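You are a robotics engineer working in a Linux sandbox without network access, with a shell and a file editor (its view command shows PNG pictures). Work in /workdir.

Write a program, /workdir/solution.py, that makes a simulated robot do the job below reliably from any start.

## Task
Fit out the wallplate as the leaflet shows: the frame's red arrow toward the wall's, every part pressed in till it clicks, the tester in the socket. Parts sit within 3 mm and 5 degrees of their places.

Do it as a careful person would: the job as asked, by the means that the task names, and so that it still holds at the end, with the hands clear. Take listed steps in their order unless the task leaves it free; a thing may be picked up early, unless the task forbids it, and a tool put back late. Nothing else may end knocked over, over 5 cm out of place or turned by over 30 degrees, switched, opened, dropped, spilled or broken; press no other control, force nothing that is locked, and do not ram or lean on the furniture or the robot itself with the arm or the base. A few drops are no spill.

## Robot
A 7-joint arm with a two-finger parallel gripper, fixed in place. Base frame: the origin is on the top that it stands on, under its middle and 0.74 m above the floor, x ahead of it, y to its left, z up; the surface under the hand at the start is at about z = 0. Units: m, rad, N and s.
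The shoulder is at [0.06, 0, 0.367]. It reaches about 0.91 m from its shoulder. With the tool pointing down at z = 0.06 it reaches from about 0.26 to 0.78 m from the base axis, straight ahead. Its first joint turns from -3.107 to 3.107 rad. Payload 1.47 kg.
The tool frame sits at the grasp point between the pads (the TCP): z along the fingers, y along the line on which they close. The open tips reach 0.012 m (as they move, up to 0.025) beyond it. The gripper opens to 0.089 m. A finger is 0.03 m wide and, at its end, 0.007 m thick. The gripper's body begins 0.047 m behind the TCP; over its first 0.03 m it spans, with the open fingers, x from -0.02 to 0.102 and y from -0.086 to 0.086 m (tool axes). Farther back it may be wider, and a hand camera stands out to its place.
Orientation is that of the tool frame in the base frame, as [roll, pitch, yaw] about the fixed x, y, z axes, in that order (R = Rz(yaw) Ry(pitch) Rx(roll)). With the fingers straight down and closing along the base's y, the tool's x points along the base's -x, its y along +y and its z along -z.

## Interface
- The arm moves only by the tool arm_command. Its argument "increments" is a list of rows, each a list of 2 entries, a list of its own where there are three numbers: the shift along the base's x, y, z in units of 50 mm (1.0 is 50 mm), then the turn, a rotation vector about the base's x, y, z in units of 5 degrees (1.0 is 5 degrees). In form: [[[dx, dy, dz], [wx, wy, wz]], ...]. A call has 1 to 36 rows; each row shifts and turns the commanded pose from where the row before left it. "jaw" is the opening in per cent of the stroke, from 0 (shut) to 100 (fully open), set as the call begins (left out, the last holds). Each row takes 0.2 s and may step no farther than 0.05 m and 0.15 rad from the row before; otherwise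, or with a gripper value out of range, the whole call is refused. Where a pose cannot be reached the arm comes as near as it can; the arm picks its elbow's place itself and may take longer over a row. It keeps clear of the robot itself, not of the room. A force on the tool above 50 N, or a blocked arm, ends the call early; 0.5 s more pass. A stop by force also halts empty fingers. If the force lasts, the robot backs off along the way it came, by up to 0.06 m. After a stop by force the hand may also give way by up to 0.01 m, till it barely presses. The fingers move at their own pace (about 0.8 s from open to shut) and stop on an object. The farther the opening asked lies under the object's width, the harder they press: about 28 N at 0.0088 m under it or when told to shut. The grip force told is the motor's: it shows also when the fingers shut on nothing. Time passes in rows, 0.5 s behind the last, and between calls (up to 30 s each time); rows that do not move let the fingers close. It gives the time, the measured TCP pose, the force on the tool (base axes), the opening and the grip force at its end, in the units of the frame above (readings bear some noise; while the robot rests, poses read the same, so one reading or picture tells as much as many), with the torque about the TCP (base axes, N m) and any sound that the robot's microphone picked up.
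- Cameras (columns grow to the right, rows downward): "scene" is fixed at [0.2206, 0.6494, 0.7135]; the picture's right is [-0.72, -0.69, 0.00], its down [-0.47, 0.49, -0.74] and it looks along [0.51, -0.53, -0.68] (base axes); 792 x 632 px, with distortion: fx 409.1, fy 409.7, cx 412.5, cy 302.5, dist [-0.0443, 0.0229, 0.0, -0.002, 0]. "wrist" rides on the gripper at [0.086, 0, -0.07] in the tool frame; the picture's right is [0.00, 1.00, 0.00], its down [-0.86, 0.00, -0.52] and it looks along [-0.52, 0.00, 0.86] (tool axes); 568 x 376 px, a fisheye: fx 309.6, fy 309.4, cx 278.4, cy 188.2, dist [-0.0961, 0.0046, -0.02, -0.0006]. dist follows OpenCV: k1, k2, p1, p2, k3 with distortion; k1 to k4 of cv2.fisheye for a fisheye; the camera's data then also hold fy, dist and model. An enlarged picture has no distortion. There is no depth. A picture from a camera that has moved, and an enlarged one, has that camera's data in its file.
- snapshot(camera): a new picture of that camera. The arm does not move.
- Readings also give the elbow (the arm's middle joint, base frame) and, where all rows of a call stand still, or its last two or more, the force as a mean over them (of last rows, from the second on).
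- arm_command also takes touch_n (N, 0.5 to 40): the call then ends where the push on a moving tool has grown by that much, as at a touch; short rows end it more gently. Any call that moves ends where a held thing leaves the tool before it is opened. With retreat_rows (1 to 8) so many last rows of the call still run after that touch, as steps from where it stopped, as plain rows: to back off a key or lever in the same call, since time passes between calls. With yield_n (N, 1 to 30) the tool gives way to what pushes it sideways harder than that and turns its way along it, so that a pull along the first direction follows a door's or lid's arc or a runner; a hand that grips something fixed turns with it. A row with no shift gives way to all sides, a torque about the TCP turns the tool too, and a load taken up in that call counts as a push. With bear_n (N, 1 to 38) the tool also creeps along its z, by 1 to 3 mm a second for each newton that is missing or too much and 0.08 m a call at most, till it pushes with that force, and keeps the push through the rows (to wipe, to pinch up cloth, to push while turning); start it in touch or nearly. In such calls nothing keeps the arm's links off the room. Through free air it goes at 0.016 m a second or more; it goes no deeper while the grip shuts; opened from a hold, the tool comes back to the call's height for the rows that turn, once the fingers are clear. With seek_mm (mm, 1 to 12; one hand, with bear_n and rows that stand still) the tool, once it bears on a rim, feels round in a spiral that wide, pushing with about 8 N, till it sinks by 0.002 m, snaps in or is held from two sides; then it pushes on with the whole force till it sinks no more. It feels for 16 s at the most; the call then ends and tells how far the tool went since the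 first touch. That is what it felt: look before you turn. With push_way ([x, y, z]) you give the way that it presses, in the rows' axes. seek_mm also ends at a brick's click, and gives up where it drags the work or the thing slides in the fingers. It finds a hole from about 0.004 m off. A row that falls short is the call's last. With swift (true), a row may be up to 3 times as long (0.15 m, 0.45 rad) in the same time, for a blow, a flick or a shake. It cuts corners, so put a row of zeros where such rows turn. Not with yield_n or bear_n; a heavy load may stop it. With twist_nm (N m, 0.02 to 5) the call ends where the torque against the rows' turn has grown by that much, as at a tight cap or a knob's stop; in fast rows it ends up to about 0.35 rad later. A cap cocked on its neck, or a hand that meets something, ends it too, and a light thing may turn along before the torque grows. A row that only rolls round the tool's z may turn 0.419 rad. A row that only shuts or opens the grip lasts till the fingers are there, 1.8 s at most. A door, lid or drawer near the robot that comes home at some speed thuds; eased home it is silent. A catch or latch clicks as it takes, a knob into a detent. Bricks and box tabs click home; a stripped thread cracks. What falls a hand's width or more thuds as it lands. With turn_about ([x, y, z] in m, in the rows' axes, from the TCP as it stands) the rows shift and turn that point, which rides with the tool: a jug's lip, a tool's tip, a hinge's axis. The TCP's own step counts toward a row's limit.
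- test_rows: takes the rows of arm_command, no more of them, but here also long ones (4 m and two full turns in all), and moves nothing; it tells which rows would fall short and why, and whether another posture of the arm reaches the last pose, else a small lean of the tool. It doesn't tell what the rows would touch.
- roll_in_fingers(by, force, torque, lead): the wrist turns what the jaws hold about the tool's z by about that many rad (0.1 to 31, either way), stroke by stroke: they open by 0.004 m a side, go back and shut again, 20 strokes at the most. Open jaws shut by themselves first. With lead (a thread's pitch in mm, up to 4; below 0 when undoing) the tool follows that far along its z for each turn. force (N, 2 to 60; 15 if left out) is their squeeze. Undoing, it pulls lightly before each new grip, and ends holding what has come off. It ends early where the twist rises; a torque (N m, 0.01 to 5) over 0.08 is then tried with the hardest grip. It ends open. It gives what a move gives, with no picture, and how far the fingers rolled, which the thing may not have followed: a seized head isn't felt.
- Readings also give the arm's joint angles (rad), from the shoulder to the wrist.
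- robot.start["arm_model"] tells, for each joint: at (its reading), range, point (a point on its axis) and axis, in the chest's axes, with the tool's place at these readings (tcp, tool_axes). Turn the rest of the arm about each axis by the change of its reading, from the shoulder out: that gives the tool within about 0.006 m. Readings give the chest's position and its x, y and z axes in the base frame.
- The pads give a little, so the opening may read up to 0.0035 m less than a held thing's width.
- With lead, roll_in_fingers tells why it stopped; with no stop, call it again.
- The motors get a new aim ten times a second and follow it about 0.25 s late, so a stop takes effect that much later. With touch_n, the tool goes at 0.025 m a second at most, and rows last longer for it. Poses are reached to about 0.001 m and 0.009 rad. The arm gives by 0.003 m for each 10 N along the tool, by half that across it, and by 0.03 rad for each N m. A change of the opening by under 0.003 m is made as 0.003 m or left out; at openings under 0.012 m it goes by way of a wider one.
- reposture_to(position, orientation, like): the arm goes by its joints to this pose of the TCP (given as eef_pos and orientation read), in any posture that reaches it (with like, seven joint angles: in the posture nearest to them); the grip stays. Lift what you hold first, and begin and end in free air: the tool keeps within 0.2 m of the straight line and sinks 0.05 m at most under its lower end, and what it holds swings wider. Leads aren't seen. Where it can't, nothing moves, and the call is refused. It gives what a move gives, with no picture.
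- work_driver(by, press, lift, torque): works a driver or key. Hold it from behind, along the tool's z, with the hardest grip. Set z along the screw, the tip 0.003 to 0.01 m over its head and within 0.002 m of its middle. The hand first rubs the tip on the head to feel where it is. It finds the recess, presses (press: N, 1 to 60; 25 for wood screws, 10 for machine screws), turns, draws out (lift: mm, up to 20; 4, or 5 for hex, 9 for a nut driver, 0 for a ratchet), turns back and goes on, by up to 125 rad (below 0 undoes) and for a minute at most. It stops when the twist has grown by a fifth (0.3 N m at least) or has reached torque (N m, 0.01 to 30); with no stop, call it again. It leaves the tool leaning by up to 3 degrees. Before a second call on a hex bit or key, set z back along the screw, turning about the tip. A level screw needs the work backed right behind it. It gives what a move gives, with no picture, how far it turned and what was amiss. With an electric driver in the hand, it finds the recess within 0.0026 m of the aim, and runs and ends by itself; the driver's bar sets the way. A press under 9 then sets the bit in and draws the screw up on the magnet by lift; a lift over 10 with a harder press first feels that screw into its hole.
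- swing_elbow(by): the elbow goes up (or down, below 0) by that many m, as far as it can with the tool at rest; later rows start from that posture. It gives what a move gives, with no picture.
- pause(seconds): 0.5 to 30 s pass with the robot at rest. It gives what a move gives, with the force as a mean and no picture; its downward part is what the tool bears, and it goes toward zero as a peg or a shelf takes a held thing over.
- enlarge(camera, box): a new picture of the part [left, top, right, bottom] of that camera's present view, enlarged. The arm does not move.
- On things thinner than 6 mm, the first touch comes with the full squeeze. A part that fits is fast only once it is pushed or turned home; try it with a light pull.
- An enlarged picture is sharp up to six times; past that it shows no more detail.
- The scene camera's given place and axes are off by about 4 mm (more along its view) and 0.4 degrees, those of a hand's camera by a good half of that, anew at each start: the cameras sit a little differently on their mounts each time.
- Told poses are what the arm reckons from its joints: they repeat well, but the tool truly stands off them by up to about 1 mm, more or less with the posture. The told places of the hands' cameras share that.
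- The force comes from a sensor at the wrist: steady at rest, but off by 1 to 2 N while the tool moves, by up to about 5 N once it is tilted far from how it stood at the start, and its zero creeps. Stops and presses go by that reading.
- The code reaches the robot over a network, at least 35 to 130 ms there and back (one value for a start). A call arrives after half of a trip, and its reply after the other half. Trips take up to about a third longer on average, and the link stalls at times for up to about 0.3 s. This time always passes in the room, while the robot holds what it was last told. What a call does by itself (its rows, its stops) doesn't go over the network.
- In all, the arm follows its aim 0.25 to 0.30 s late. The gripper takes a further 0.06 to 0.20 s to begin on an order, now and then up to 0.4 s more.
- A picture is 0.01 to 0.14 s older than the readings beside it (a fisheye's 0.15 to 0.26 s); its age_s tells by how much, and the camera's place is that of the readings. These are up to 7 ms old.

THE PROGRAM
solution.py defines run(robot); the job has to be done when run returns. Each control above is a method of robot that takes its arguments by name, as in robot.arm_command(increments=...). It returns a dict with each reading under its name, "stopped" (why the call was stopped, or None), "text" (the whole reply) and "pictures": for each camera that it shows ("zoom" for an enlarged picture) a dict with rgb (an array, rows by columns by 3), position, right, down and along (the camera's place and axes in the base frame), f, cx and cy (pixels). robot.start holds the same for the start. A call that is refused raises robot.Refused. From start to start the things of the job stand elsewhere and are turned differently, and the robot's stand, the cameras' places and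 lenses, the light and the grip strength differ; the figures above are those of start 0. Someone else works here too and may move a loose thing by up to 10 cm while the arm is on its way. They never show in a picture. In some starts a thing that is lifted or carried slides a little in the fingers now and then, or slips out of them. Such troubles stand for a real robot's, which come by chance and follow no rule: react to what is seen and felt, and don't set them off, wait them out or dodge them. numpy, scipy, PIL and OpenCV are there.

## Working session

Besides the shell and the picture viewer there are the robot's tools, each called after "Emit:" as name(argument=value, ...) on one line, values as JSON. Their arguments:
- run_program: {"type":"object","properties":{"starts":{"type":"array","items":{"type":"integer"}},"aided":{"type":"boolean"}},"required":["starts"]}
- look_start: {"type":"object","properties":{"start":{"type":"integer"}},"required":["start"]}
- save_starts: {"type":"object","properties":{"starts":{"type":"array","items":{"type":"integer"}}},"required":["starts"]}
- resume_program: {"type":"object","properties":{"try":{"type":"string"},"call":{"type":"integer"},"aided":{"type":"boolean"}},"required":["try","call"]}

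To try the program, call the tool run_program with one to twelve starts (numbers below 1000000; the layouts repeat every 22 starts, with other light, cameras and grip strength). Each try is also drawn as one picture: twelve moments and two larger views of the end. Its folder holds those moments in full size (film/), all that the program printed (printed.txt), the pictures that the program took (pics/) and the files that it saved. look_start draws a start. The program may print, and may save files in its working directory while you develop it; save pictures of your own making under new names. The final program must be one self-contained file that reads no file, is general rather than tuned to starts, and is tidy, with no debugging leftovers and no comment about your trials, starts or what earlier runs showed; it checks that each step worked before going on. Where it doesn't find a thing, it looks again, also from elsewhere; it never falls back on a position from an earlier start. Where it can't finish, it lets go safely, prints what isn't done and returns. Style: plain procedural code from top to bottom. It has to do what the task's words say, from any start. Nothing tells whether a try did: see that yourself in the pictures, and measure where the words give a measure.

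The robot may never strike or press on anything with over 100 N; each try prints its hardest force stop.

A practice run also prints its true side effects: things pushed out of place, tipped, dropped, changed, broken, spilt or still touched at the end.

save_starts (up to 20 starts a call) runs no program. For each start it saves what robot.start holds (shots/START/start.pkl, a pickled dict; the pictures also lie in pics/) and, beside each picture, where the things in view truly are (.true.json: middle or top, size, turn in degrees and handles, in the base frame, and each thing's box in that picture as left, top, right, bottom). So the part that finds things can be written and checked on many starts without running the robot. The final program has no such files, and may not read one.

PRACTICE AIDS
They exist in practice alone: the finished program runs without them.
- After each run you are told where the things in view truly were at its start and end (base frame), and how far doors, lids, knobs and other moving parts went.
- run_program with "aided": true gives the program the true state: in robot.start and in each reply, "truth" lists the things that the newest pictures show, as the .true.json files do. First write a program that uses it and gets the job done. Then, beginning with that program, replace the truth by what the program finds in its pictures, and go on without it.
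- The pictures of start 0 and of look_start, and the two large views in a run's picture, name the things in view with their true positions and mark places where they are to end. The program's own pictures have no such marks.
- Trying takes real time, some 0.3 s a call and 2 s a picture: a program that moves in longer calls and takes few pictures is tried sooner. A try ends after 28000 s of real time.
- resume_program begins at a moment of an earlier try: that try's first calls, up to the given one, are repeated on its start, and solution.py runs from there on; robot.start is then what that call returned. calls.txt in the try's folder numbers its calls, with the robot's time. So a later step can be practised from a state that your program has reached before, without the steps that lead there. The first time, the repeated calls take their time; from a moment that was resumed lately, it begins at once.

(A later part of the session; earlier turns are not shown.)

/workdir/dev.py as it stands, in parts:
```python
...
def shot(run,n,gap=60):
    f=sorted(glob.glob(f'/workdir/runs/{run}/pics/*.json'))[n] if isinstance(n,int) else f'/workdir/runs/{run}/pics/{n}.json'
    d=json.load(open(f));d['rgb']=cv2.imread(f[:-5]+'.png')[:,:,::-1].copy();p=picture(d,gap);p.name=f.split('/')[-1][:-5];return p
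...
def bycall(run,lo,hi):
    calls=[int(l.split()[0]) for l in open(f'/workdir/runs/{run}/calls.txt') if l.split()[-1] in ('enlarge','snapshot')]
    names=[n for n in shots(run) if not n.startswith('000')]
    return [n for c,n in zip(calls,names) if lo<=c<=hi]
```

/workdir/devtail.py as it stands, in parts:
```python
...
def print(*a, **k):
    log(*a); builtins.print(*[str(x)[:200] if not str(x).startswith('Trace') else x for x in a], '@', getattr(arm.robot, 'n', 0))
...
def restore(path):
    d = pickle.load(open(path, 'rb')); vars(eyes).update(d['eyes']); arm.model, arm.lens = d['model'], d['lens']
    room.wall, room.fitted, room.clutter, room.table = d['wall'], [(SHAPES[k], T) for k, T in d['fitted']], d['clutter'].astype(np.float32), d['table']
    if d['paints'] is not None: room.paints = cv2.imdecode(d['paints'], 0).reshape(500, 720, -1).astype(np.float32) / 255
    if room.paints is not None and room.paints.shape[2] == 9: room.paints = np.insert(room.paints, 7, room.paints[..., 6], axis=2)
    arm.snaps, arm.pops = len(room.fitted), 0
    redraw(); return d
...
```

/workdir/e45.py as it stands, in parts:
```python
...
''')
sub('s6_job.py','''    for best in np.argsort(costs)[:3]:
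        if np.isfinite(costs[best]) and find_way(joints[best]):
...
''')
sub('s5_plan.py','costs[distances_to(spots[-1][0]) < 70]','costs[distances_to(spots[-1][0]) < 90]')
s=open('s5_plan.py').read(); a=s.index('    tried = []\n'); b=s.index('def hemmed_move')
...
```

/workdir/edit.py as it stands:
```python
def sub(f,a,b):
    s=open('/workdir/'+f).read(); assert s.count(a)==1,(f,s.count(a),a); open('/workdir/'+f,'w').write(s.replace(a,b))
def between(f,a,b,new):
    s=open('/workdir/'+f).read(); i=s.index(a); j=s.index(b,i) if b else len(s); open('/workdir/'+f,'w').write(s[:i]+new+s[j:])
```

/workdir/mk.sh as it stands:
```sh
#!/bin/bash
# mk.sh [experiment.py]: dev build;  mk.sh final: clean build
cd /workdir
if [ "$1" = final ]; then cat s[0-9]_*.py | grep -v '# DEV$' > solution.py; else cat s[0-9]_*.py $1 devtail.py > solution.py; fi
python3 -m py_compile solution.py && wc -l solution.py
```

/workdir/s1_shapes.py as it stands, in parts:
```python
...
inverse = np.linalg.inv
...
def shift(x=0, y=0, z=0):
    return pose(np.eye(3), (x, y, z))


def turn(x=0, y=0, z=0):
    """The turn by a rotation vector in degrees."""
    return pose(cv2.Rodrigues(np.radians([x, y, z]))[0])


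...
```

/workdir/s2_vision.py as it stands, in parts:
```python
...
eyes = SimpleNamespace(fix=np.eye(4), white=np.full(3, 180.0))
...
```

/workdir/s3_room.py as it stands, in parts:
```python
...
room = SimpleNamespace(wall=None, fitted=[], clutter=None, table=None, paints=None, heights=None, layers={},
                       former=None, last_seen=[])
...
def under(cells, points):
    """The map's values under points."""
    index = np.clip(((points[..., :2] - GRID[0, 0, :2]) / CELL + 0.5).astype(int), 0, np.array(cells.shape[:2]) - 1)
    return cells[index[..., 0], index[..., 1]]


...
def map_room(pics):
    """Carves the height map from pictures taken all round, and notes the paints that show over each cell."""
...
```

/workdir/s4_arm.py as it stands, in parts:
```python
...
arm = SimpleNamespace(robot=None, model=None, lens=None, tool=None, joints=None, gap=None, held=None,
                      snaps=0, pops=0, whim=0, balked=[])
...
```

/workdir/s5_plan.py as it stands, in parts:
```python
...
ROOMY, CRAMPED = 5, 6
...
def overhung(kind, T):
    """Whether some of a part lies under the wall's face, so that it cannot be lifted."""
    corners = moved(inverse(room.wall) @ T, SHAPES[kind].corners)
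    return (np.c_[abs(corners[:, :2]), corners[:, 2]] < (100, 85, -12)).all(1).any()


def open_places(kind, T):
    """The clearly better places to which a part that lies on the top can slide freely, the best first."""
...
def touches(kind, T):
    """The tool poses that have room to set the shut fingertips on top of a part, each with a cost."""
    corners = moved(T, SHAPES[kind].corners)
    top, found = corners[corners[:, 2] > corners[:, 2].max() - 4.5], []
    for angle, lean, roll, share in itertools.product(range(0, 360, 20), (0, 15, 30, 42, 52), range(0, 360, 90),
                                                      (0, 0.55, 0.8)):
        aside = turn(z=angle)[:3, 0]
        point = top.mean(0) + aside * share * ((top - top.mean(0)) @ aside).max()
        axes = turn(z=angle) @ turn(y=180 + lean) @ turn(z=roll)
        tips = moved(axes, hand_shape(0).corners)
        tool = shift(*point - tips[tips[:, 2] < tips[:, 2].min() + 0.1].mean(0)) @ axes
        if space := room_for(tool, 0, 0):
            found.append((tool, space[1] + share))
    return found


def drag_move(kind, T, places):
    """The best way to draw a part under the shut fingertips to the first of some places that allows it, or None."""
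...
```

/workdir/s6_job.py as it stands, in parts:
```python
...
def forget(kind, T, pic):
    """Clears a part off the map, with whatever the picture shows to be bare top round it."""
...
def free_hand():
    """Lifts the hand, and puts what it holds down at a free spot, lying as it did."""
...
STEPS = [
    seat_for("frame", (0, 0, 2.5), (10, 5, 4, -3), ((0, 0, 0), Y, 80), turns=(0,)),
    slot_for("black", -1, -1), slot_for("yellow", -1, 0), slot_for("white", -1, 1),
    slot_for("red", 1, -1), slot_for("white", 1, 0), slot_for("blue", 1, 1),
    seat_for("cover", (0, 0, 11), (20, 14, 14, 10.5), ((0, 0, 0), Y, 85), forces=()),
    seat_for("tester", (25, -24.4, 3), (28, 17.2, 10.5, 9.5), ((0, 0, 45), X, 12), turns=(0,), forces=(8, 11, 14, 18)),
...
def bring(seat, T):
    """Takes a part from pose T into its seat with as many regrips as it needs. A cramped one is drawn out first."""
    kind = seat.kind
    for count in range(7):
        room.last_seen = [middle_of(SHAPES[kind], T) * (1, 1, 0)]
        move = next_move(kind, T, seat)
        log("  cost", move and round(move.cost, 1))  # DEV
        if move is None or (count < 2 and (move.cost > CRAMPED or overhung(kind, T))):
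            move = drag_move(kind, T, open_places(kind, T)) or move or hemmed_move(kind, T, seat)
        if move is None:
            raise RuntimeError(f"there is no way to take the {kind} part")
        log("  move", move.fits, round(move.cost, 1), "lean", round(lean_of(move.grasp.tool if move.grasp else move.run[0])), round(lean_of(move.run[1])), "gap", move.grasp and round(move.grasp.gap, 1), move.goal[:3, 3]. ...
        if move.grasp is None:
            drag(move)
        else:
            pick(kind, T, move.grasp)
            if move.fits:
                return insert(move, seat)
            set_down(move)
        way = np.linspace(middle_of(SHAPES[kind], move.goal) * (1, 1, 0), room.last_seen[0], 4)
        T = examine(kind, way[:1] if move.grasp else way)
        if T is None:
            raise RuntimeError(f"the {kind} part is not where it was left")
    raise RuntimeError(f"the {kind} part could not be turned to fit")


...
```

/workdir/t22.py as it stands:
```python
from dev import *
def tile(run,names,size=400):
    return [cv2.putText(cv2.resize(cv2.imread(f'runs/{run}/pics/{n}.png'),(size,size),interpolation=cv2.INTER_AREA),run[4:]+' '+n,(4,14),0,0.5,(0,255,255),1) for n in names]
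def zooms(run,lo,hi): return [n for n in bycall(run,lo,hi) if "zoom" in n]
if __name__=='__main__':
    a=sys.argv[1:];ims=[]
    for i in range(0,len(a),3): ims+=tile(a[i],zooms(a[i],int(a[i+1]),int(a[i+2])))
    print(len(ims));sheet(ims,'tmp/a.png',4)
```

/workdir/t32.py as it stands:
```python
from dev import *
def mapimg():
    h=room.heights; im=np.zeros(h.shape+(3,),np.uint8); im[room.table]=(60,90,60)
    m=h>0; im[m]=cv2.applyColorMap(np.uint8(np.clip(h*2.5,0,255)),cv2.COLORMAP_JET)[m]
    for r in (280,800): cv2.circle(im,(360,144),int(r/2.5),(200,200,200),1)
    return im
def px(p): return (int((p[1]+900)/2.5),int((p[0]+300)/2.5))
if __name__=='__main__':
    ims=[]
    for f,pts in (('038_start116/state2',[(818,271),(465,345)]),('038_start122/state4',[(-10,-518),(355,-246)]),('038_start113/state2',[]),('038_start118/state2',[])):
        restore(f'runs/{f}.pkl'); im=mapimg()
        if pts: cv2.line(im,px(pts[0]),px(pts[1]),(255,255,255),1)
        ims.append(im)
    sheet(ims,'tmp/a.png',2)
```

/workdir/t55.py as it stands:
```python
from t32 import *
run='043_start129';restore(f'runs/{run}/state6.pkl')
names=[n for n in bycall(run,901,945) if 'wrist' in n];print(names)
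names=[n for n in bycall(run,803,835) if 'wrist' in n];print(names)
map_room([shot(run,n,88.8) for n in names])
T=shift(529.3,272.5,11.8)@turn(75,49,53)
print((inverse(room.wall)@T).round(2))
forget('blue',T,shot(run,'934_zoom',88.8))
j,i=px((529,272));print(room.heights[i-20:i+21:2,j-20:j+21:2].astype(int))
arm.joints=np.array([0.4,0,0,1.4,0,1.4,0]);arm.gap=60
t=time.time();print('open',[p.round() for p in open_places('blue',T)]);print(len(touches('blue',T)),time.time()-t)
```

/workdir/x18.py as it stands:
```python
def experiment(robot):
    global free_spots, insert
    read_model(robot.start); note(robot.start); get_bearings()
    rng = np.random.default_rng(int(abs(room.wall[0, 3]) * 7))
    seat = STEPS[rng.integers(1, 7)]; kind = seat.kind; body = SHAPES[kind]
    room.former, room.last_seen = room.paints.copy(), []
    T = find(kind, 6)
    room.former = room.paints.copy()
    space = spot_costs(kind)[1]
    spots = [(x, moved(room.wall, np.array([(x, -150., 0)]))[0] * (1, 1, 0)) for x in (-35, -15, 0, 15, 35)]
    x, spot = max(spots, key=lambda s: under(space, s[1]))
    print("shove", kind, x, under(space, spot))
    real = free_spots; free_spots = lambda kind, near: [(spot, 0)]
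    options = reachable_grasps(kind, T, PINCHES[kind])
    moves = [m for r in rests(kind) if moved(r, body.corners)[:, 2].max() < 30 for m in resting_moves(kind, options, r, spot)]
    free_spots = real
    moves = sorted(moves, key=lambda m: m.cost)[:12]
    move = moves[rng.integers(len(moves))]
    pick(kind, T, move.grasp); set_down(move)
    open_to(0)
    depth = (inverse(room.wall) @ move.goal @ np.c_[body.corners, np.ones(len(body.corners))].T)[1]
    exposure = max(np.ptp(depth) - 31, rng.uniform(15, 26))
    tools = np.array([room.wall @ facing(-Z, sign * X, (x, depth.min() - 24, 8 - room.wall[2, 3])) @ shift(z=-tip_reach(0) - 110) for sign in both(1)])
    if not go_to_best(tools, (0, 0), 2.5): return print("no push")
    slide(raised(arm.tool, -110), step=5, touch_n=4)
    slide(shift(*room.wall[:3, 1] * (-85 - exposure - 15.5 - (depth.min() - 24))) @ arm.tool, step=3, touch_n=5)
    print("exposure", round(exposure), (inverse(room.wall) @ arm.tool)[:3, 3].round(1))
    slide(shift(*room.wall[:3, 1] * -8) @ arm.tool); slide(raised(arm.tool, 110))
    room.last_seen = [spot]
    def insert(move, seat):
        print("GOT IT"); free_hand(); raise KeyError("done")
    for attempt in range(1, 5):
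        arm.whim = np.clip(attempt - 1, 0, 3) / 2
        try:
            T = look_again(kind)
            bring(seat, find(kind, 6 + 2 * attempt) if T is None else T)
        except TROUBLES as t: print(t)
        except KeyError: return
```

View /workdir/tmp/a.png

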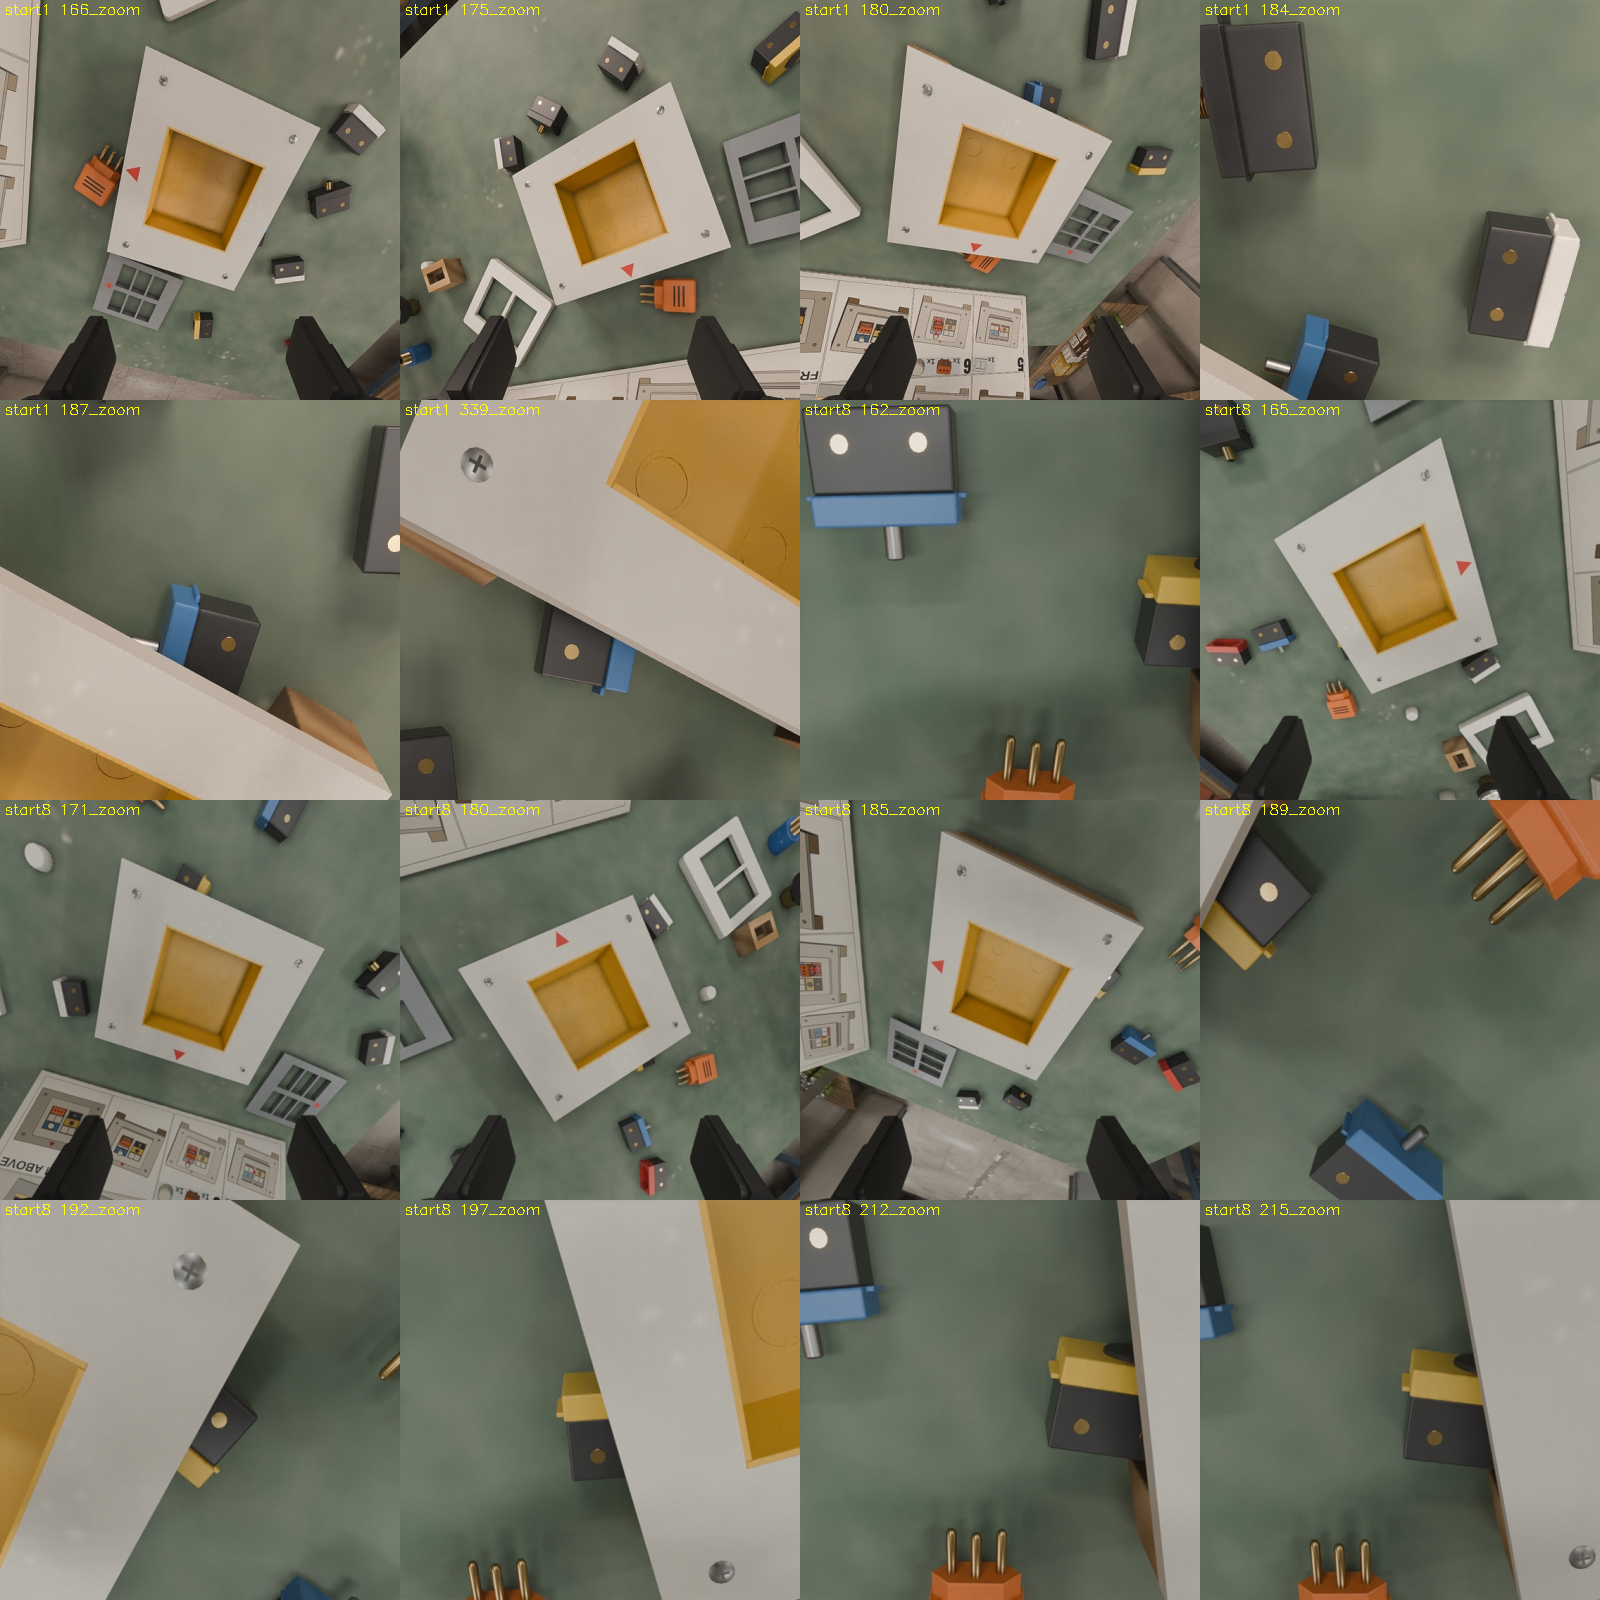

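```bash
cd /workdir && cat > t57.py <<'E'
from t32 import *
restore('runs/043_start129/state0.pkl')
run='044_start1'
room.wall=shift(565.5,184.6,52.6)@turn(.04,-.05,-135.25);eyes.fix=shift(-.8,.4,-7)@turn(.22,-.08,.13)
names=[n for n in bycall(run,98,128) if 'wrist' in n];print(names)
map_room([shot(run,n,88.8) for n in names])
T=shift(526.1,256.4,11.8)@turn(83,-23,-25)
print((inverse(room.wall)@T).round(2))
forget('blue',T,shot(run,'187_zoom',88.8))
j,i=px((500,290));print(room.heights[i-30:i+25:2,j-25:j+30:2].astype(int))
arm.joints=np.array([0.4,0,0,1.4,0,1.4,0]);arm.gap=60
t=time.time();P=open_places('blue',T);print('open',[p.round() for p in P]);print(len(touches('blue',T)),time.time()-t)
print(drag_move('blue',T,P))
E
python t57.py
```

```text
['128_wrist', '131_wrist', '135_wrist', '139_wrist', '143_wrist', '146_wrist', '149_wrist', '152_wrist']
[[ -0.25  -0.08   0.97 -22.56]
 [  0.97  -0.02   0.25 -78.76]
 [ -0.     1.     0.08 -40.74]
 [  0.     0.     0.     1.  ]]
[[ 0  0  0  0 40 50 50 40 40 32 26  0  0  0  0  0  0  0  0  0  0  0  0  0  0  0  0  0]
 [ 0  0  0  0 26 50 50 40 40 32 26  0  0  0  0  0  0  0  0  0  0  0  0  0  0  0  0  0]
 [ 0  0  0  0 26 40 40 40 40 32 26  0  0  0  0  0  0  0  0  0  0  0  0  0  0  0  0  0]
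 [ 0  0  0  0  0 32 40 40 32 32 26  0  0  0  0  0  0  0  0  0  0  0  0  0  0  0  0  0]
 [ 0  0  0  0  0  0  0 26 26 26  0  0  0  0  0  0  0  0  0  0  0  0  0  0  0  0  0  0]
 [ 0  0  0  0  0  0  0  0  0  0  0  0  0  0  0  0  0  0  0  0  0  0  0  0  0  0  0  0]
 [ 0  0  0  0  0  0  0  0  0  0  0  0  0  0  0  0  0  0  0  0  0  0  0  0  0  0  0  0]
 [ 0  0  0  0  0  0  0  0  0  0  0  0  0  0  0  0  0  0  0  0  0  0  0  0  0  0  0  0]
 [ 0  0  0  0  0  0  0  0  0  0  0  0  0  0  0  0  0  0  0  0  0  0  0  0  0  0  0  0]
 [ 0  0  0  0  0  0  0  0  0  0  0  0  0  0  0  0  0  0  0  0  0  0  0  0  0  0  0  0]
 [ 0  0  0  0  0  0  0  0  0  0  0  0  0  0  0  0  0  0  0  0  0  0  0  0  0  8  0  0]
 [ 0  0  0  0  0  0  0  0  0  0  0  0  0  0  0  0  0  0  0  0  0  0 50 50 40 40 32 26]
 [ 0  0  0  0  0  0  0  0  0  0  0  0  0  0  0  0  0  0  0  0  0 50 50 50 40 40 32 32]
 [52  0  0  0  0  0  0  0  0  0  0  0  0  0  0  0  0  0  0  0  0 50 50 50 40 40 32 32]
 [52 52  0  0  0  0  0  0  0  0  0  0  0  0  0  0  0  0  0  0  0 50 50 50 40 40 32 26]
 [52 52 52  0  0  0  0  0  0  0  0  0  0  0  0  0  0  0  0  0  0 50 50 40 40 40 32  0]
 [52 52 52 52  0  0  0  0  0  0  0  0  0  0  0  0  0  0  0  0  0 50 50 40 40 32 32  0]
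 [52 52 52 52 52  0  0  0  0  0  0  0  0  0  0  0  0  0  0  0  0 40 40 40 40 32 32  0]
 [52 52 52 52 52 52  0  0  0  0  0  0  0  0  0  0  0  0  0  0  0 32 32 40 32 32  0  0]
 [52 52 52 52 52 52 52  0  0  0  0  0  0  0  0  0  0  0  0  0  0  0 26 32 32 32  0  0]
 [52 52 52 52 52 52 52 52  0  0  0  0  0  0  0  0  0  0  0  0  0  0  0 21 26  0  0  0]
 [52 52 52 52 52 52 52 52 52  0  0  0  0  0  0  0  0  0  0  0  0  0  0  0  0  0  0  0]
 [52 52 52 52 52 52 52 52 52 52  0  0  0  0  0  0  0  0  0  0  0  0  0  0  0  0  0  0]
 [ 4 52 52 52 52 52 52 52 52 52 52  0  0  0  0  0  0  0  0  0  0  0  0  0  0  0  0  0]
 [ 4  4 52 52 52 52 52 52 52 52 52 52  0  0  0  0  0  0  0  0  0  0  0  0  0  0  0  0]
 [ 4  4  4 52 52 52 52 52 52 52 52 52 52  0  0  0  0  0  0  0  0  0  0  0  0  0  0  0]
 [ 4  4  4  4 52 52 52 52 52 52 52 52 52 52  0  0  0  0  0  0  0  0  0  0  0  0  0  0]
 [ 4  4  4  4  4 52 52 52 52 52 52 52 52 52 52  0  0  0  0  0  0  0  0  0  0  0  0  0]]
open [array([495., 290.,  12.]), array([488., 280.,  12.]), array([484., 270.,  12.]), array([475., 288.,  12.]), array([485., 300.,  12.]), array([504., 297.,  12.]), array([482., 258.,  12.]), array([469., 242.,  12.]), array([506., 279.,  12.]), array([501., 273.,  12.]), array([462., 295.,  12.]), array([512., 284.,  12.])]
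0 0.6746418476104736
None
```

```bash
cd /workdir && python - <<'E'
from edit import sub
sub('s5_plan.py','''    """The tool poses that have room to set the shut fingertips on top of a part, each with a cost."""
''','''    """The tool poses that have room to set the shut fingertips on top of a part, each with a cost.

    Leaning in by a trifle, the tips touch with their inner edge, which finds a hold on the least that sticks out.
    """
''')
sub('s5_plan.py','''itertools.product(range(0, 360, 20), (0, 15, 30, 42, 52), range(0, 360, 90),
                                                      (0, 0.55, 0.8)):''','''itertools.product(range(0, 360, 20), (0, -2, 15, 30, 42), range(0, 360, 90),
                                                      (0, 0.3, 0.55, 0.8)):''')
sub('s5_plan.py','''found.append((tool, space[1] + share))''','''found.append((tool, space[1] + 3 * share))''')
sub('s6_job.py','''        if move is None or (count < 2 and (move.cost > CRAMPED or overhung(kind, T))):''','''        if move is None or (count < 2 and move.cost > CRAMPED) or (count < 4 and overhung(kind, T)):''')
E
python t57.py | tail -12 | cut -c1-150; python t55.py | tail -1; time python t56.py 48 | head -24
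```

```text
       [ -0.5147912 ,   0.07094393,  -0.8543752 , 288.21980515],
       [ -0.00010436,   0.99656504,   0.08281369,  11.8       ],
       [  0.        ,   0.        ,   0.        ,   1.        ]]), start=array([0.4, 0. , 0. , 1.4, 0. , 1.4, 0. ]), fits=False, cost=np.float64(2.870
       [ -0.34181179,  -0.93969262,   0.01193633, 272.82923909],
       [ -0.0348995 ,   0.        ,  -0.99939083, 124.20291242],
       [  0.        ,   0.        ,   0.        ,   1.        ]]), array([[  0.93912019,  -0.34202014,  -0.0327948 , 506.92497384],
       [ -0.34181179,  -0.93969262,   0.01193633, 273.66478225],
       [ -0.0348995 ,   0.        ,  -0.99939083,  46.24555453],
       [  0.        ,   0.        ,   0.        ,   1.        ]]), array([[  0.93912019,  -0.34202014,  -0.0327948 , 475.10516868],
       [ -0.34181179,  -0.93969262,   0.01193633, 305.48458741],
       [ -0.0348995 ,   0.        ,  -0.99939083,  46.24555453],
       [  0.        ,   0.        ,   0.        ,   1.        ]])), joints=array([ 0.588608  ,  0.50022011, -0.05227129,  1.99391428,  0.08397402,  0.
350 0.7554347515106201
knob 1 30 -10 None None 2.3
knob 1 29 -9 None None 2.4
knob 1 14 6 None None 2.2
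white 1 29 7 None None 2.1
knob 1 11 9 None 3.8 2.4
knob -1 8 10 None 3.0 2.2
white -1 18 12 None 3.0 2.1
knob -1 7 13 None 2.8 2.4
white -1 12 13 None 2.9 2.2
red -1 21 15 None 3.0 2.3
tester -1 30 15 None 3.3 2.3
knob -1 2 18 5.4 1.4 19.6
blue -1 31 19 None 2.3 2.2
blue -1 23 21 None 1.4 2.3
knob -1 -1 21 2.9 0.5 2.1
red -1 12 22 12.8 1.3 7.4
white -1 21 24 None 2.5 2.3
red 1 21 27 None 1.6 2.2
white -1 20 29 None 1.5 2.3
blue -1 19 29 None 1.4 2.3
blue -1 21 31 None 1.2 2.2
white 1 11 32 None 0.7 2.2
red -1 4 33 4.1 0.3 1.4
blue -1 18 33 10.6 1.5 2.7
real	1m20.041s
user	2m23.253s
sys	0m0.280s
```

```bash
cd /workdir && python - <<'E'
from edit import sub
sub('x18.py','global free_spots, insert','global free_spots, set_down')
sub('x18.py','rng.uniform(15, 26)','rng.uniform(12, 22)')
sub('x18.py','''    real = free_spots;''','''    if under(space, spot) < 0: return
    real = free_spots;''')
sub('x18.py','''    def insert(move, seat):
        print("GOT IT"); free_hand(); raise KeyError("done")''','''    real_set_down = set_down
    def set_down(move):
        print("GOT IT"); real_set_down(move); raise KeyError("done")''')
sub('x18.py','seat = STEPS[rng.integers(1, 7)]','seat = STEPS[[1, 2, 6, 4, 4, 6][rng.integers(1, 7) - 1]]')
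sub('x18.py','range(1, 5)','range(1, 4)')
E
./mk.sh x18.py
```

```text
1956 solution.py
```

Emit:
run_program(starts=[1,8,6,7,12,13])

```text
start 1: the program ran to its end; ended at 322 s after 214 calls; force stops 0; side effects: none; picture: runs/045_start1/film.png
truly, at the start (base frame, m): grey support frame middle [0.723, 0.287, 0.006], turned -140.0 degrees; white switch module middle [0.497, 0.341, 0.011], turned 164.0 degrees; white switch module middle [0.385, 0.199, 0.011], turned -57.0 degrees; blue dimmer module middle [0.281, 0.219, 0.012], turned 117.0 degrees; yellow bell push module middle [0.655, 0.388, 0.011], turned 62.0 degrees; black aerial module middle [0.423, 0.26, 0.012], turned -6.0 degrees; red socket module middle [0.52, 0.514, 0.011], turned 96.0 degrees; white cover plate middle [0.463, -0.02, 0.006], turned -7.0 degrees; white dimmer knob middle [0.288, -0.026, 0.008], turned 3.0 degrees; orange socket tester middle [0.664, 0.119, 0.011], turned 116.0 degrees
truly, at the end (base frame, m): grey support frame middle [0.723, 0.287, 0.006], turned -140.0 degrees; white switch module middle [0.497, 0.341, 0.011], turned 164.0 degrees; white switch module middle [0.385, 0.199, 0.011], turned -57.0 degrees; blue dimmer module middle [0.383, 0.371, 0.012], turned -30.0 degrees; yellow bell push module middle [0.655, 0.388, 0.011], turned 62.0 degrees; black aerial module middle [0.423, 0.26, 0.012], turned -6.0 degrees; red socket module middle [0.52, 0.514, 0.011], turned 96.0 degrees; white cover plate middle [0.463, -0.02, 0.006], turned -7.0 degrees; orange socket tester middle [0.664, 0.119, 0.011], turned 116.0 degrees
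shove blue -15 8.470212 @ 65
exposure 18 [ -15.9 -117.7  -20.5] @ 96
GOT IT @ 201
END call 214 t 322 cpu 37 @ 214

start 8: the program ran to its end; ended at 283 s after 201 calls; force stops 0; side effects: none; picture: runs/045_start8/film.png
truly, at the start (base frame, m): grey support frame middle [0.774, 0.251, 0.006], turned -49.0 degrees; white switch module middle [0.742, 0.373, 0.011], turned 167.0 degrees; white switch module middle [0.508, 0.037, 0.011], turned -29.0 degrees; blue dimmer module middle [0.45, 0.317, 0.012], turned -53.0 degrees; yellow bell push module middle [0.644, 0.289, 0.011], turned -52.0 degrees; black aerial module middle [0.641, 0.386, 0.012], turned -60.0 degrees; red socket module middle [0.406, 0.376, 0.011], turned 108.0 degrees; white cover plate middle [0.402, -0.079, 0.006], turned 146.0 degrees; white dimmer knob middle [0.387, 0.094, 0.008], turned -75.0 degrees; orange socket tester middle [0.38, 0.213, 0.011], turned -59.0 degrees; pressure gauge middle [0.272, -0.117, 0.023], turned -135.0 degrees; leaflet middle [0.791, -0.002, 0.133], turned -136.0 degrees; white test cap middle [0.198, -0.064, 0.013], turned -135.0 degrees; blue adaptor middle [0.325, -0.184, 0.021], turned -135.0 degrees
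truly, at the end (base frame, m): grey support frame middle [0.774, 0.251, 0.006], turned -49.0 degrees; white switch module middle [0.742, 0.373, 0.011], turned 167.0 degrees; blue dimmer module middle [0.448, 0.321, 0.012], turned -62.0 degrees; yellow bell push module middle [0.319, 0.317, 0.011], turned -179.0 degrees; black aerial module middle [0.641, 0.386, 0.012], turned -60.0 degrees; red socket module middle [0.406, 0.376, 0.011], turned 108.0 degrees; white cover plate middle [0.402, -0.079, 0.006], turned 146.0 degrees; white dimmer knob middle [0.387, 0.094, 0.008], turned -75.0 degrees; orange socket tester middle [0.38, 0.213, 0.011], turned -59.0 degrees; white test cap middle [0.198, -0.064, 0.013], turned -135.0 degrees; pressure gauge middle [0.272, -0.117, 0.023], turned -135.0 degrees
shove yellow 35 11.327521 @ 67
exposure 18 [  34.2 -118.   -21.2] @ 102
GOT IT @ 187
END call 201 t 283 cpu 30 @ 201

start 6: the program ran to its end; ended at 762 s after 542 calls; force stops 0; side effects: none; picture: runs/045_start6/film.png
truly, at the start (base frame, m): grey support frame middle [0.684, 0.371, 0.006], turned 144.0 degrees; white switch module middle [0.648, 0.056, 0.011], turned -6.0 degrees; white switch module middle [0.231, -0.011, 0.011], turned 122.0 degrees; blue dimmer module middle [0.383, 0.232, 0.012], turned -75.0 degrees; yellow bell push module middle [0.824, 0.273, 0.011], turned -71.0 degrees; black aerial module middle [0.477, 0.361, 0.012], turned -85.0 degrees; red socket module middle [0.583, 0.312, 0.011], turned 178.0 degrees; white cover plate middle [0.453, -0.037, 0.006], turned -117.0 degrees; white dimmer knob middle [0.323, -0.08, 0.008], turned -53.0 degrees; orange socket tester middle [0.316, 0.065, 0.011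], turned 176.0 degrees; leaflet middle [0.734, -0.061, 0.133], turned -136.0 degrees; pressure gauge middle [0.237, -0.152, 0.023], turned -135.0 degrees; blue adaptor middle [0.29, -0.219, 0.021], turned -135.0 degrees; long brown pipe middle [0.237, -0.272, 0.043], turned -135.0 degrees; white test cap middle [0.163, -0.099, 0.013], turned -135.0 degrees; short brown pipe middle [0.184, -0.219, 0.026], turned -135.0 degrees
truly, at the end (base frame, m): grey support frame middle [0.684, 0.371, 0.006], turned 144.0 degrees; white switch module middle [0.648, 0.056, 0.011], turned -6.0 degrees; white switch module middle [0.231, -0.011, 0.011], turned 122.0 degrees; blue dimmer module middle [0.383, 0.232, 0.012], turned -75.0 degrees; yellow bell push module middle [0.824, 0.273, 0.011], turned -71.0 degrees; black aerial module middle [0.477, 0.361, 0.012], turned -85.0 degrees; red socket module middle [0.505, 0.222, 0.011], turned -135.0 degrees; white cover plate middle [0.453, -0.037, 0.006], turned -117.0 degrees; white dimmer knob middle [0.323, -0.08, 0.008], turned -53.0 degrees; orange socket tester middle [0.316, 0.065, 0.011], turned 176.0 degrees; leaflet middle [0.734, -0.061, 0.133], turned -136.0 degrees
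shove red -35 31.905046 @ 68
exposure 15 [ -35.8 -115.1  -20.1] @ 97
the red part is not where it was left @ 181
the red part was not found @ 459
the red part is not where it was left @ 542
END call 542 t 762 cpu 116 @ 542

start 7: the program ran to its end; ended at 310 s after 200 calls; force stops 0; side effects: none; picture: runs/045_start7/film.png
truly, at the start (base frame, m): grey support frame middle [0.684, 0.297, 0.006], turned -141.0 degrees; white switch module middle [0.534, 0.557, 0.011], turned -163.0 degrees; white switch module middle [0.287, 0.128, 0.011], turned -98.0 degrees; blue dimmer module middle [0.357, 0.233, 0.012], turned -128.0 degrees; yellow bell push module middle [0.663, 0.43, 0.011], turned 133.0 degrees; black aerial module middle [0.547, 0.442, 0.012], turned -129.0 degrees; red socket module middle [0.651, 0.135, 0.011], turned 0.0 degrees; white cover plate middle [0.409, -0.026, 0.006], turned -110.0 degrees; white dimmer knob middle [0.358, -0.158, 0.008], turned 180.0 degrees; orange socket tester middle [0.421, 0.302, 0.011], turned 127.0 degrees; leaflet middle [0.703, -0.024, 0.133], turned -135.0 degrees
truly, at the end (base frame, m): grey support frame middle [0.684, 0.297, 0.006], turned -141.0 degrees; white switch module middle [0.534, 0.557, 0.011], turned -163.0 degrees; white switch module middle [0.287, 0.128, 0.011], turned -98.0 degrees; blue dimmer module middle [0.305, 0.332, 0.012], turned 150.0 degrees; yellow bell push module middle [0.663, 0.43, 0.011], turned 133.0 degrees; black aerial module middle [0.547, 0.442, 0.012], turned -129.0 degrees; red socket module middle [0.651, 0.135, 0.011], turned 0.0 degrees; white cover plate middle [0.409, -0.026, 0.006], turned -110.0 degrees; orange socket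 tester middle [0.421, 0.302, 0.011], turned 127.0 degrees
shove blue 35 14.985711 @ 65
exposure 18 [  35.  -117.7  -20.3] @ 93
GOT IT @ 188
END call 200 t 310 cpu 53 @ 200

start 12: the program ran to its end; ended at 78 s after 69 calls; force stops 0; side effects: none; picture: runs/045_start12/film.png
truly, at the start (base frame, m): grey support frame middle [0.573, -0.289, 0.006], turned -151.0 degrees; white switch module middle [0.469, -0.107, 0.011], turned -14.0 degrees; white switch module middle [0.283, -0.081, 0.011], turned -111.0 degrees; blue dimmer module middle [0.389, -0.163, 0.012], turned -38.0 degrees; yellow bell push module middle [0.686, -0.444, 0.011], turned 116.0 degrees; black aerial module middle [0.558, -0.038, 0.012], turned 77.0 degrees; red socket module middle [0.372, -0.398, 0.011], turned 147.0 degrees; white cover plate middle [0.17, -0.338, 0.006], turned 173.0 degrees; white dimmer knob middle [0.326, -0.14, 0.008], turned 144.0 degrees; orange socket tester middle [0.037, -0.184, 0.011], turned 1.0 degrees; leaflet middle [0.418, -0.55, 0.133], turned -178.0 degrees
truly, at the end (base frame, m): grey support frame middle [0.573, -0.289, 0.006], turned -151.0 degrees; white switch module middle [0.469, -0.107, 0.011], turned -14.0 degrees; white switch module middle [0.283, -0.081, 0.011], turned -111.0 degrees; blue dimmer module middle [0.389, -0.163, 0.012], turned -38.0 degrees; yellow bell push module middle [0.686, -0.444, 0.011], turned 116.0 degrees; black aerial module middle [0.558, -0.038, 0.012], turned 77.0 degrees; red socket module middle [0.372, -0.398, 0.011], turned 147.0 degrees; white cover plate middle [0.17, -0.338, 0.006], turned 173.0 degrees; white dimmer knob middle [0.326, -0.14, 0.008], turned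 144.0 degrees; orange socket tester middle [0.037, -0.184, 0.011], turned 1.0 degrees; leaflet middle [0.418, -0.55, 0.133], turned -178.0 degrees; pressure gauge middle [-0.04, -0.275, 0.023], turned 180.0 degrees; white test cap middle [-0.055, -0.185, 0.013], turned 180.0 degrees
shove blue -15 20.516716 @ 69
Traceback (most recent call last):
  File "solution.py", line 1954, in run
    try: (experiment if 'experiment' in globals() else real_run)(robot)
         ~~~~~~~~~~~~~~~~~~~~~~~~~~~~~~~~~~~~~~~~~~~~~~~~~~~~~~~^^^^^^^
  File "solution.py", line 1890, in experiment
    move = moves[rng.integers(len(moves))]
                 ~~~~~~~~~~~~^^^^^^^^^^^^
  File "numpy/random/_generator.pyx", line 677, in numpy.random._generator.Generator.integers
  File "numpy/random/_bounded_integers.pyx", line 1334, in numpy.random._bounded_integers._rand_int64
ValueError: high <= 0
 @ 69
END call 69 t 78 cpu 8 @ 69

start 13: the program ran to its end; ended at 396 s after 269 calls; force stops 0; side effects: none; picture: runs/045_start13/film.png
truly, at the start (base frame, m): grey support frame middle [0.667, 0.198, 0.006], turned -43.0 degrees; white switch module middle [0.69, 0.332, 0.011], turned -125.0 degrees; white switch module middle [0.399, -0.051, 0.011], turned 75.0 degrees; blue dimmer module middle [0.432, 0.315, 0.012], turned 136.0 degrees; yellow bell push module middle [0.47, 0.263, 0.011], turned 45.0 degrees; black aerial module middle [0.562, 0.454, 0.012], turned -40.0 degrees; red socket module middle [0.603, 0.278, 0.011], turned -155.0 degrees; white cover plate middle [0.328, -0.154, 0.006], turned -42.0 degrees; white dimmer knob middle [0.345, -0.018, 0.008], turned -4.0 degrees; orange socket tester middle [0.317, 0.058, 0.011], turned 23.0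 degrees; leaflet middle [0.633, -0.15, 0.133], turned -138.0 degrees; blue adaptor middle [0.255, -0.254, 0.021], turned -135.0 degrees; pressure gauge middle [0.202, -0.187, 0.023], turned -135.0 degrees; long brown pipe middle [0.202, -0.308, 0.043], turned -135.0 degrees; short brown pipe middle [0.149, -0.254, 0.026], turned -135.0 degrees; white test cap middle [0.127, -0.134, 0.013], turned -135.0 degrees
truly, at the end (base frame, m): grey support frame middle [0.667, 0.198, 0.006], turned -43.0 degrees; white switch module middle [0.69, 0.332, 0.011], turned -125.0 degrees; white switch module middle [0.399, -0.051, 0.011], turned 75.0 degrees; blue dimmer module middle [0.432, 0.315, 0.012], turned 136.0 degrees; yellow bell push module middle [0.352, 0.233, 0.016], turned 30.0 degrees; black aerial module middle [0.562, 0.454, 0.012], turned -40.0 degrees; red socket module middle [0.603, 0.278, 0.011], turned -155.0 degrees; white cover plate middle [0.328, -0.154, 0.006], turned -42.0 degrees; white dimmer knob middle [0.345, -0.018, 0.008], turned -4.0 degrees; orange socket tester middle [0.317, 0.058, 0.011], turned 23.0 degrees
shove yellow 0 38.358513 @ 69
exposure 18 [  -0.6 -118.3  -21.1] @ 95
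GOT IT @ 254
END call 269 t 396 cpu 51 @ 269
```

```bash
cd /workdir; for s in 1 8 7 13 6; do echo == $s; sed -n '/^exposure/,$p' runs/045_start$s/log.txt | grep -v "identify.* 0\.[01]" | grep -v "strange\|survey\|hold\|set \|last " | tr -s ' ' | cut -c1-110 | head -34; done; python t22.py 045_start6 150 181 045_start6 515 542
```

```text
== 1
exposure 18 [ -15.9 -117.7 -20.5]
 identify blue blue 0.87 [526. 257.4 11.8] [ 83. -25. -27.] 1
 cost None
 move False 2.9 lean 2 2 gap None [487. 280. 12.]
 down [0.1 0.2 1.7]
 dragged [ 1.2 -1.1 -21.5]
 identify blue blue 0.34 [513.4 264.4 11.8] [ 83. -22. -24.] 1
 identify blue blue 0.26 [513.4 264.4 11.8] [ 83. -22. -24.] 2
 identify blue blue 0.26 [513.5 264.4 11.8] [ 83. -23. -25.] 3
 identify blue blue 0.7 [518.3 262.3 11.8] [ 83. -22. -24.] 1
 cost None
 move False 1.2 lean 2 2 gap None [479. 285. 12.]
 down [ 0.3 0.3 -0.1]
 dragged [ 1.3 -0.4 -0.3]
 identify blue blue 0.9 [480.2 284. 11.8] [ 83. -22. -24.] 1
 cost 4.5
 move False 4.5 lean 0 0 gap 53.9 [382. 371. 12.]
 picked 46.8 of 46.9 [0.6 0.9 0.3] bias [-1.9 -0.5 1.7] [-0.1 1.2 0.7] 0.95
GOT IT
END call 214 t 322 cpu 37
== 8
exposure 18 [ 34.2 -118. -21.2]
 identify yellow yellow 0.51 [489.5 222.7 11.8] [ 41. 96. 103.] 1
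 identify yellow yellow 0.61 [489.5 222.7 11.8] [ 41. 96. 103.] 2
 cost None
 move False 2.9 lean 2 2 gap None [458. 255. 12.]
 down [ 0.4 -0.1 -0.2]
 dragged [ 3.6 -1.2 -0.6]
 identify yellow yellow 0.9 [460.8 253.5 11.8] [ 40. 96. 104.] 1
 cost 3.4
 move False 3.4 lean 16 16 gap 47.9 [318. 324. 12.]
 picked 31.9 of 31.9 [-0.1 -0.1 0.6] bias [0. 0. 0.] [-0. 0. -0.] 0.0
GOT IT
END call 201 t 283 cpu 30
== 7
exposure 18 [ 35. -117.7 -20.3]
 identify blue blue 0.26 [410.2 212.4 11.8] [45. 92. 99.] 1
 identify blue blue 0.39 [410.3 211.9 11.8] [46. 91. 98.] 2
 identify blue blue 0.67 [410. 211.9 11.8] [46. 91. 98.] 3
 cost None
 move False 2.9 lean 2 2 gap None [332. 257. 12.]
 down [ 0.4 -0.1 -0. ]
 dragged [-0.4 -2.2 -0.3]
 identify blue blue 0.85 [333.4 257.3 11.8] [ 41. 96. 103.] 1
 cost 1.5
 move False 1.5 lean 15 15 gap 62.9 [306. 334. 12.]
 picked 46.8 of 46.9 [ 0.3 -0.9 0.1] bias [-2.3 0.1 2. ] [ 0. -0.1 -0.3] 0.9
GOT IT
END call 200 t 310 cpu 53
== 13
exposure 18 [ -0.6 -118.3 -21.1]
 identify yellow white 0.42 [438.2 170.4 11.8] [80. 35. 37.] 1
 identify yellow blue 0.37 [427.3 307. 9.9] [ 67. 167. 0.] 1
 identify yellow black 0.37 [564.1 453.9 9.9] [ 62. 169. 0.] 1
 identify yellow white 0.55 [404.9 -53.3 11.8] [72. 55. 60.] 1
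 identify yellow white 0.63 [684.9 335.4 11.8] [ 47. -90. -97.] 1
 identify yellow red 0.61 [599.6 283.5 11.8] [ 25. -108. -117.] 1
 identify yellow yellow 0.26 [444.8 165.4 4.6] [72. -8. 99.] 4
 identify yellow yellow 0.86 [438. 170.3 12.1] [79. 33. 36.] 4
 cost None
 move False 2.6 lean 2 2 gap None [400. 235. 12.]
 down [ 0. -0.5 -0.2]
 dragged [ 2.4 -0.7 -0.4]
 identify yellow yellow 0.91 [402.3 234.3 11.8] [81. 33. 36.] 1
 cost 4.7
 move False 4.7 lean 30 56 gap 56.9 [352. 232. 22.]
 picked 46.9 of 46.9 [ 0.7 0.4 -0.7] bias [-0.1 0.1 0. ] [-0. 0. 0.] 0.0
GOT IT
END call 269 t 396 cpu 51
== 6
exposure 15 [ -35.8 -115.1 -20.1]
 identify red black 0.33 [650.1 57.1 0.2] [169. -7. 9.] 4
 identify red red 0.44 [489.9 237.9 11.9] [ 39. -97. -105.] 1
 identify red red 0.57 [490.1 238.4 11.9] [ 39. -97. -105.] 2
 cost None
 move False 2.1 lean 2 2 gap None [448. 281. 12.]
 down [-0.8 0.8 1.8]
 dragged [ 0.1 0.2 -22.3]
the red part is not where it was left
 identify red red 0.41 [496.1 232.6 11.9] [ 39. -97. -105.] 2
 identify red black 0.2 [651.6 56.4 0.4] [166. 1. 20.] 4
 identify red black 0.26 [481.5 363.5 8.5] [-137. -116. 0.] 1
 identify red black 0.22 [480.1 361.6 8.5] [122. 132. -0.] 2
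 identify red white 0.64 [647.8 49.6 11.9] [85. -4. -4.] 1
 identify red white 0.67 [647.8 49.7 11.9] [85. -4. -5.] 2
 identify red blue 0.64 [382.2 232. 11.9] [ 72. -55. -60.] 1
 identify red blue 0.57 [382. 231.9 11.9] [ 72. -55. -59.] 2
 identify red white 0.57 [236.8 -7.9 11.9] [49. 87. 95.] 1
 identify red white 0.52 [236.7 -7.9 11.9] [49. 87. 95.] 2
 identify red black 0.46 [479.9 361.4 4.1] [ 121. -111. -20.] 4
 identify red white 0.49 [649.8 59. 2.6] [172. -8. 10.] 4
the red part was not found
 identify red red 0.91 [496.3 232.9 11.9] [ 39. -97. -105.] 1
 cost None
 move False 3.0 lean 2 2 gap None [443. 286. 12.]
 down [-0.3 0.5 2. ]
 dragged [ -1.9 1.2 -22.2]
 identify red red 0.26 [500.6 226.9 11.9] [ 40. -96. -104.] 1
the red part is not where it was left
END call 542 t 762 cpu 116
13
```

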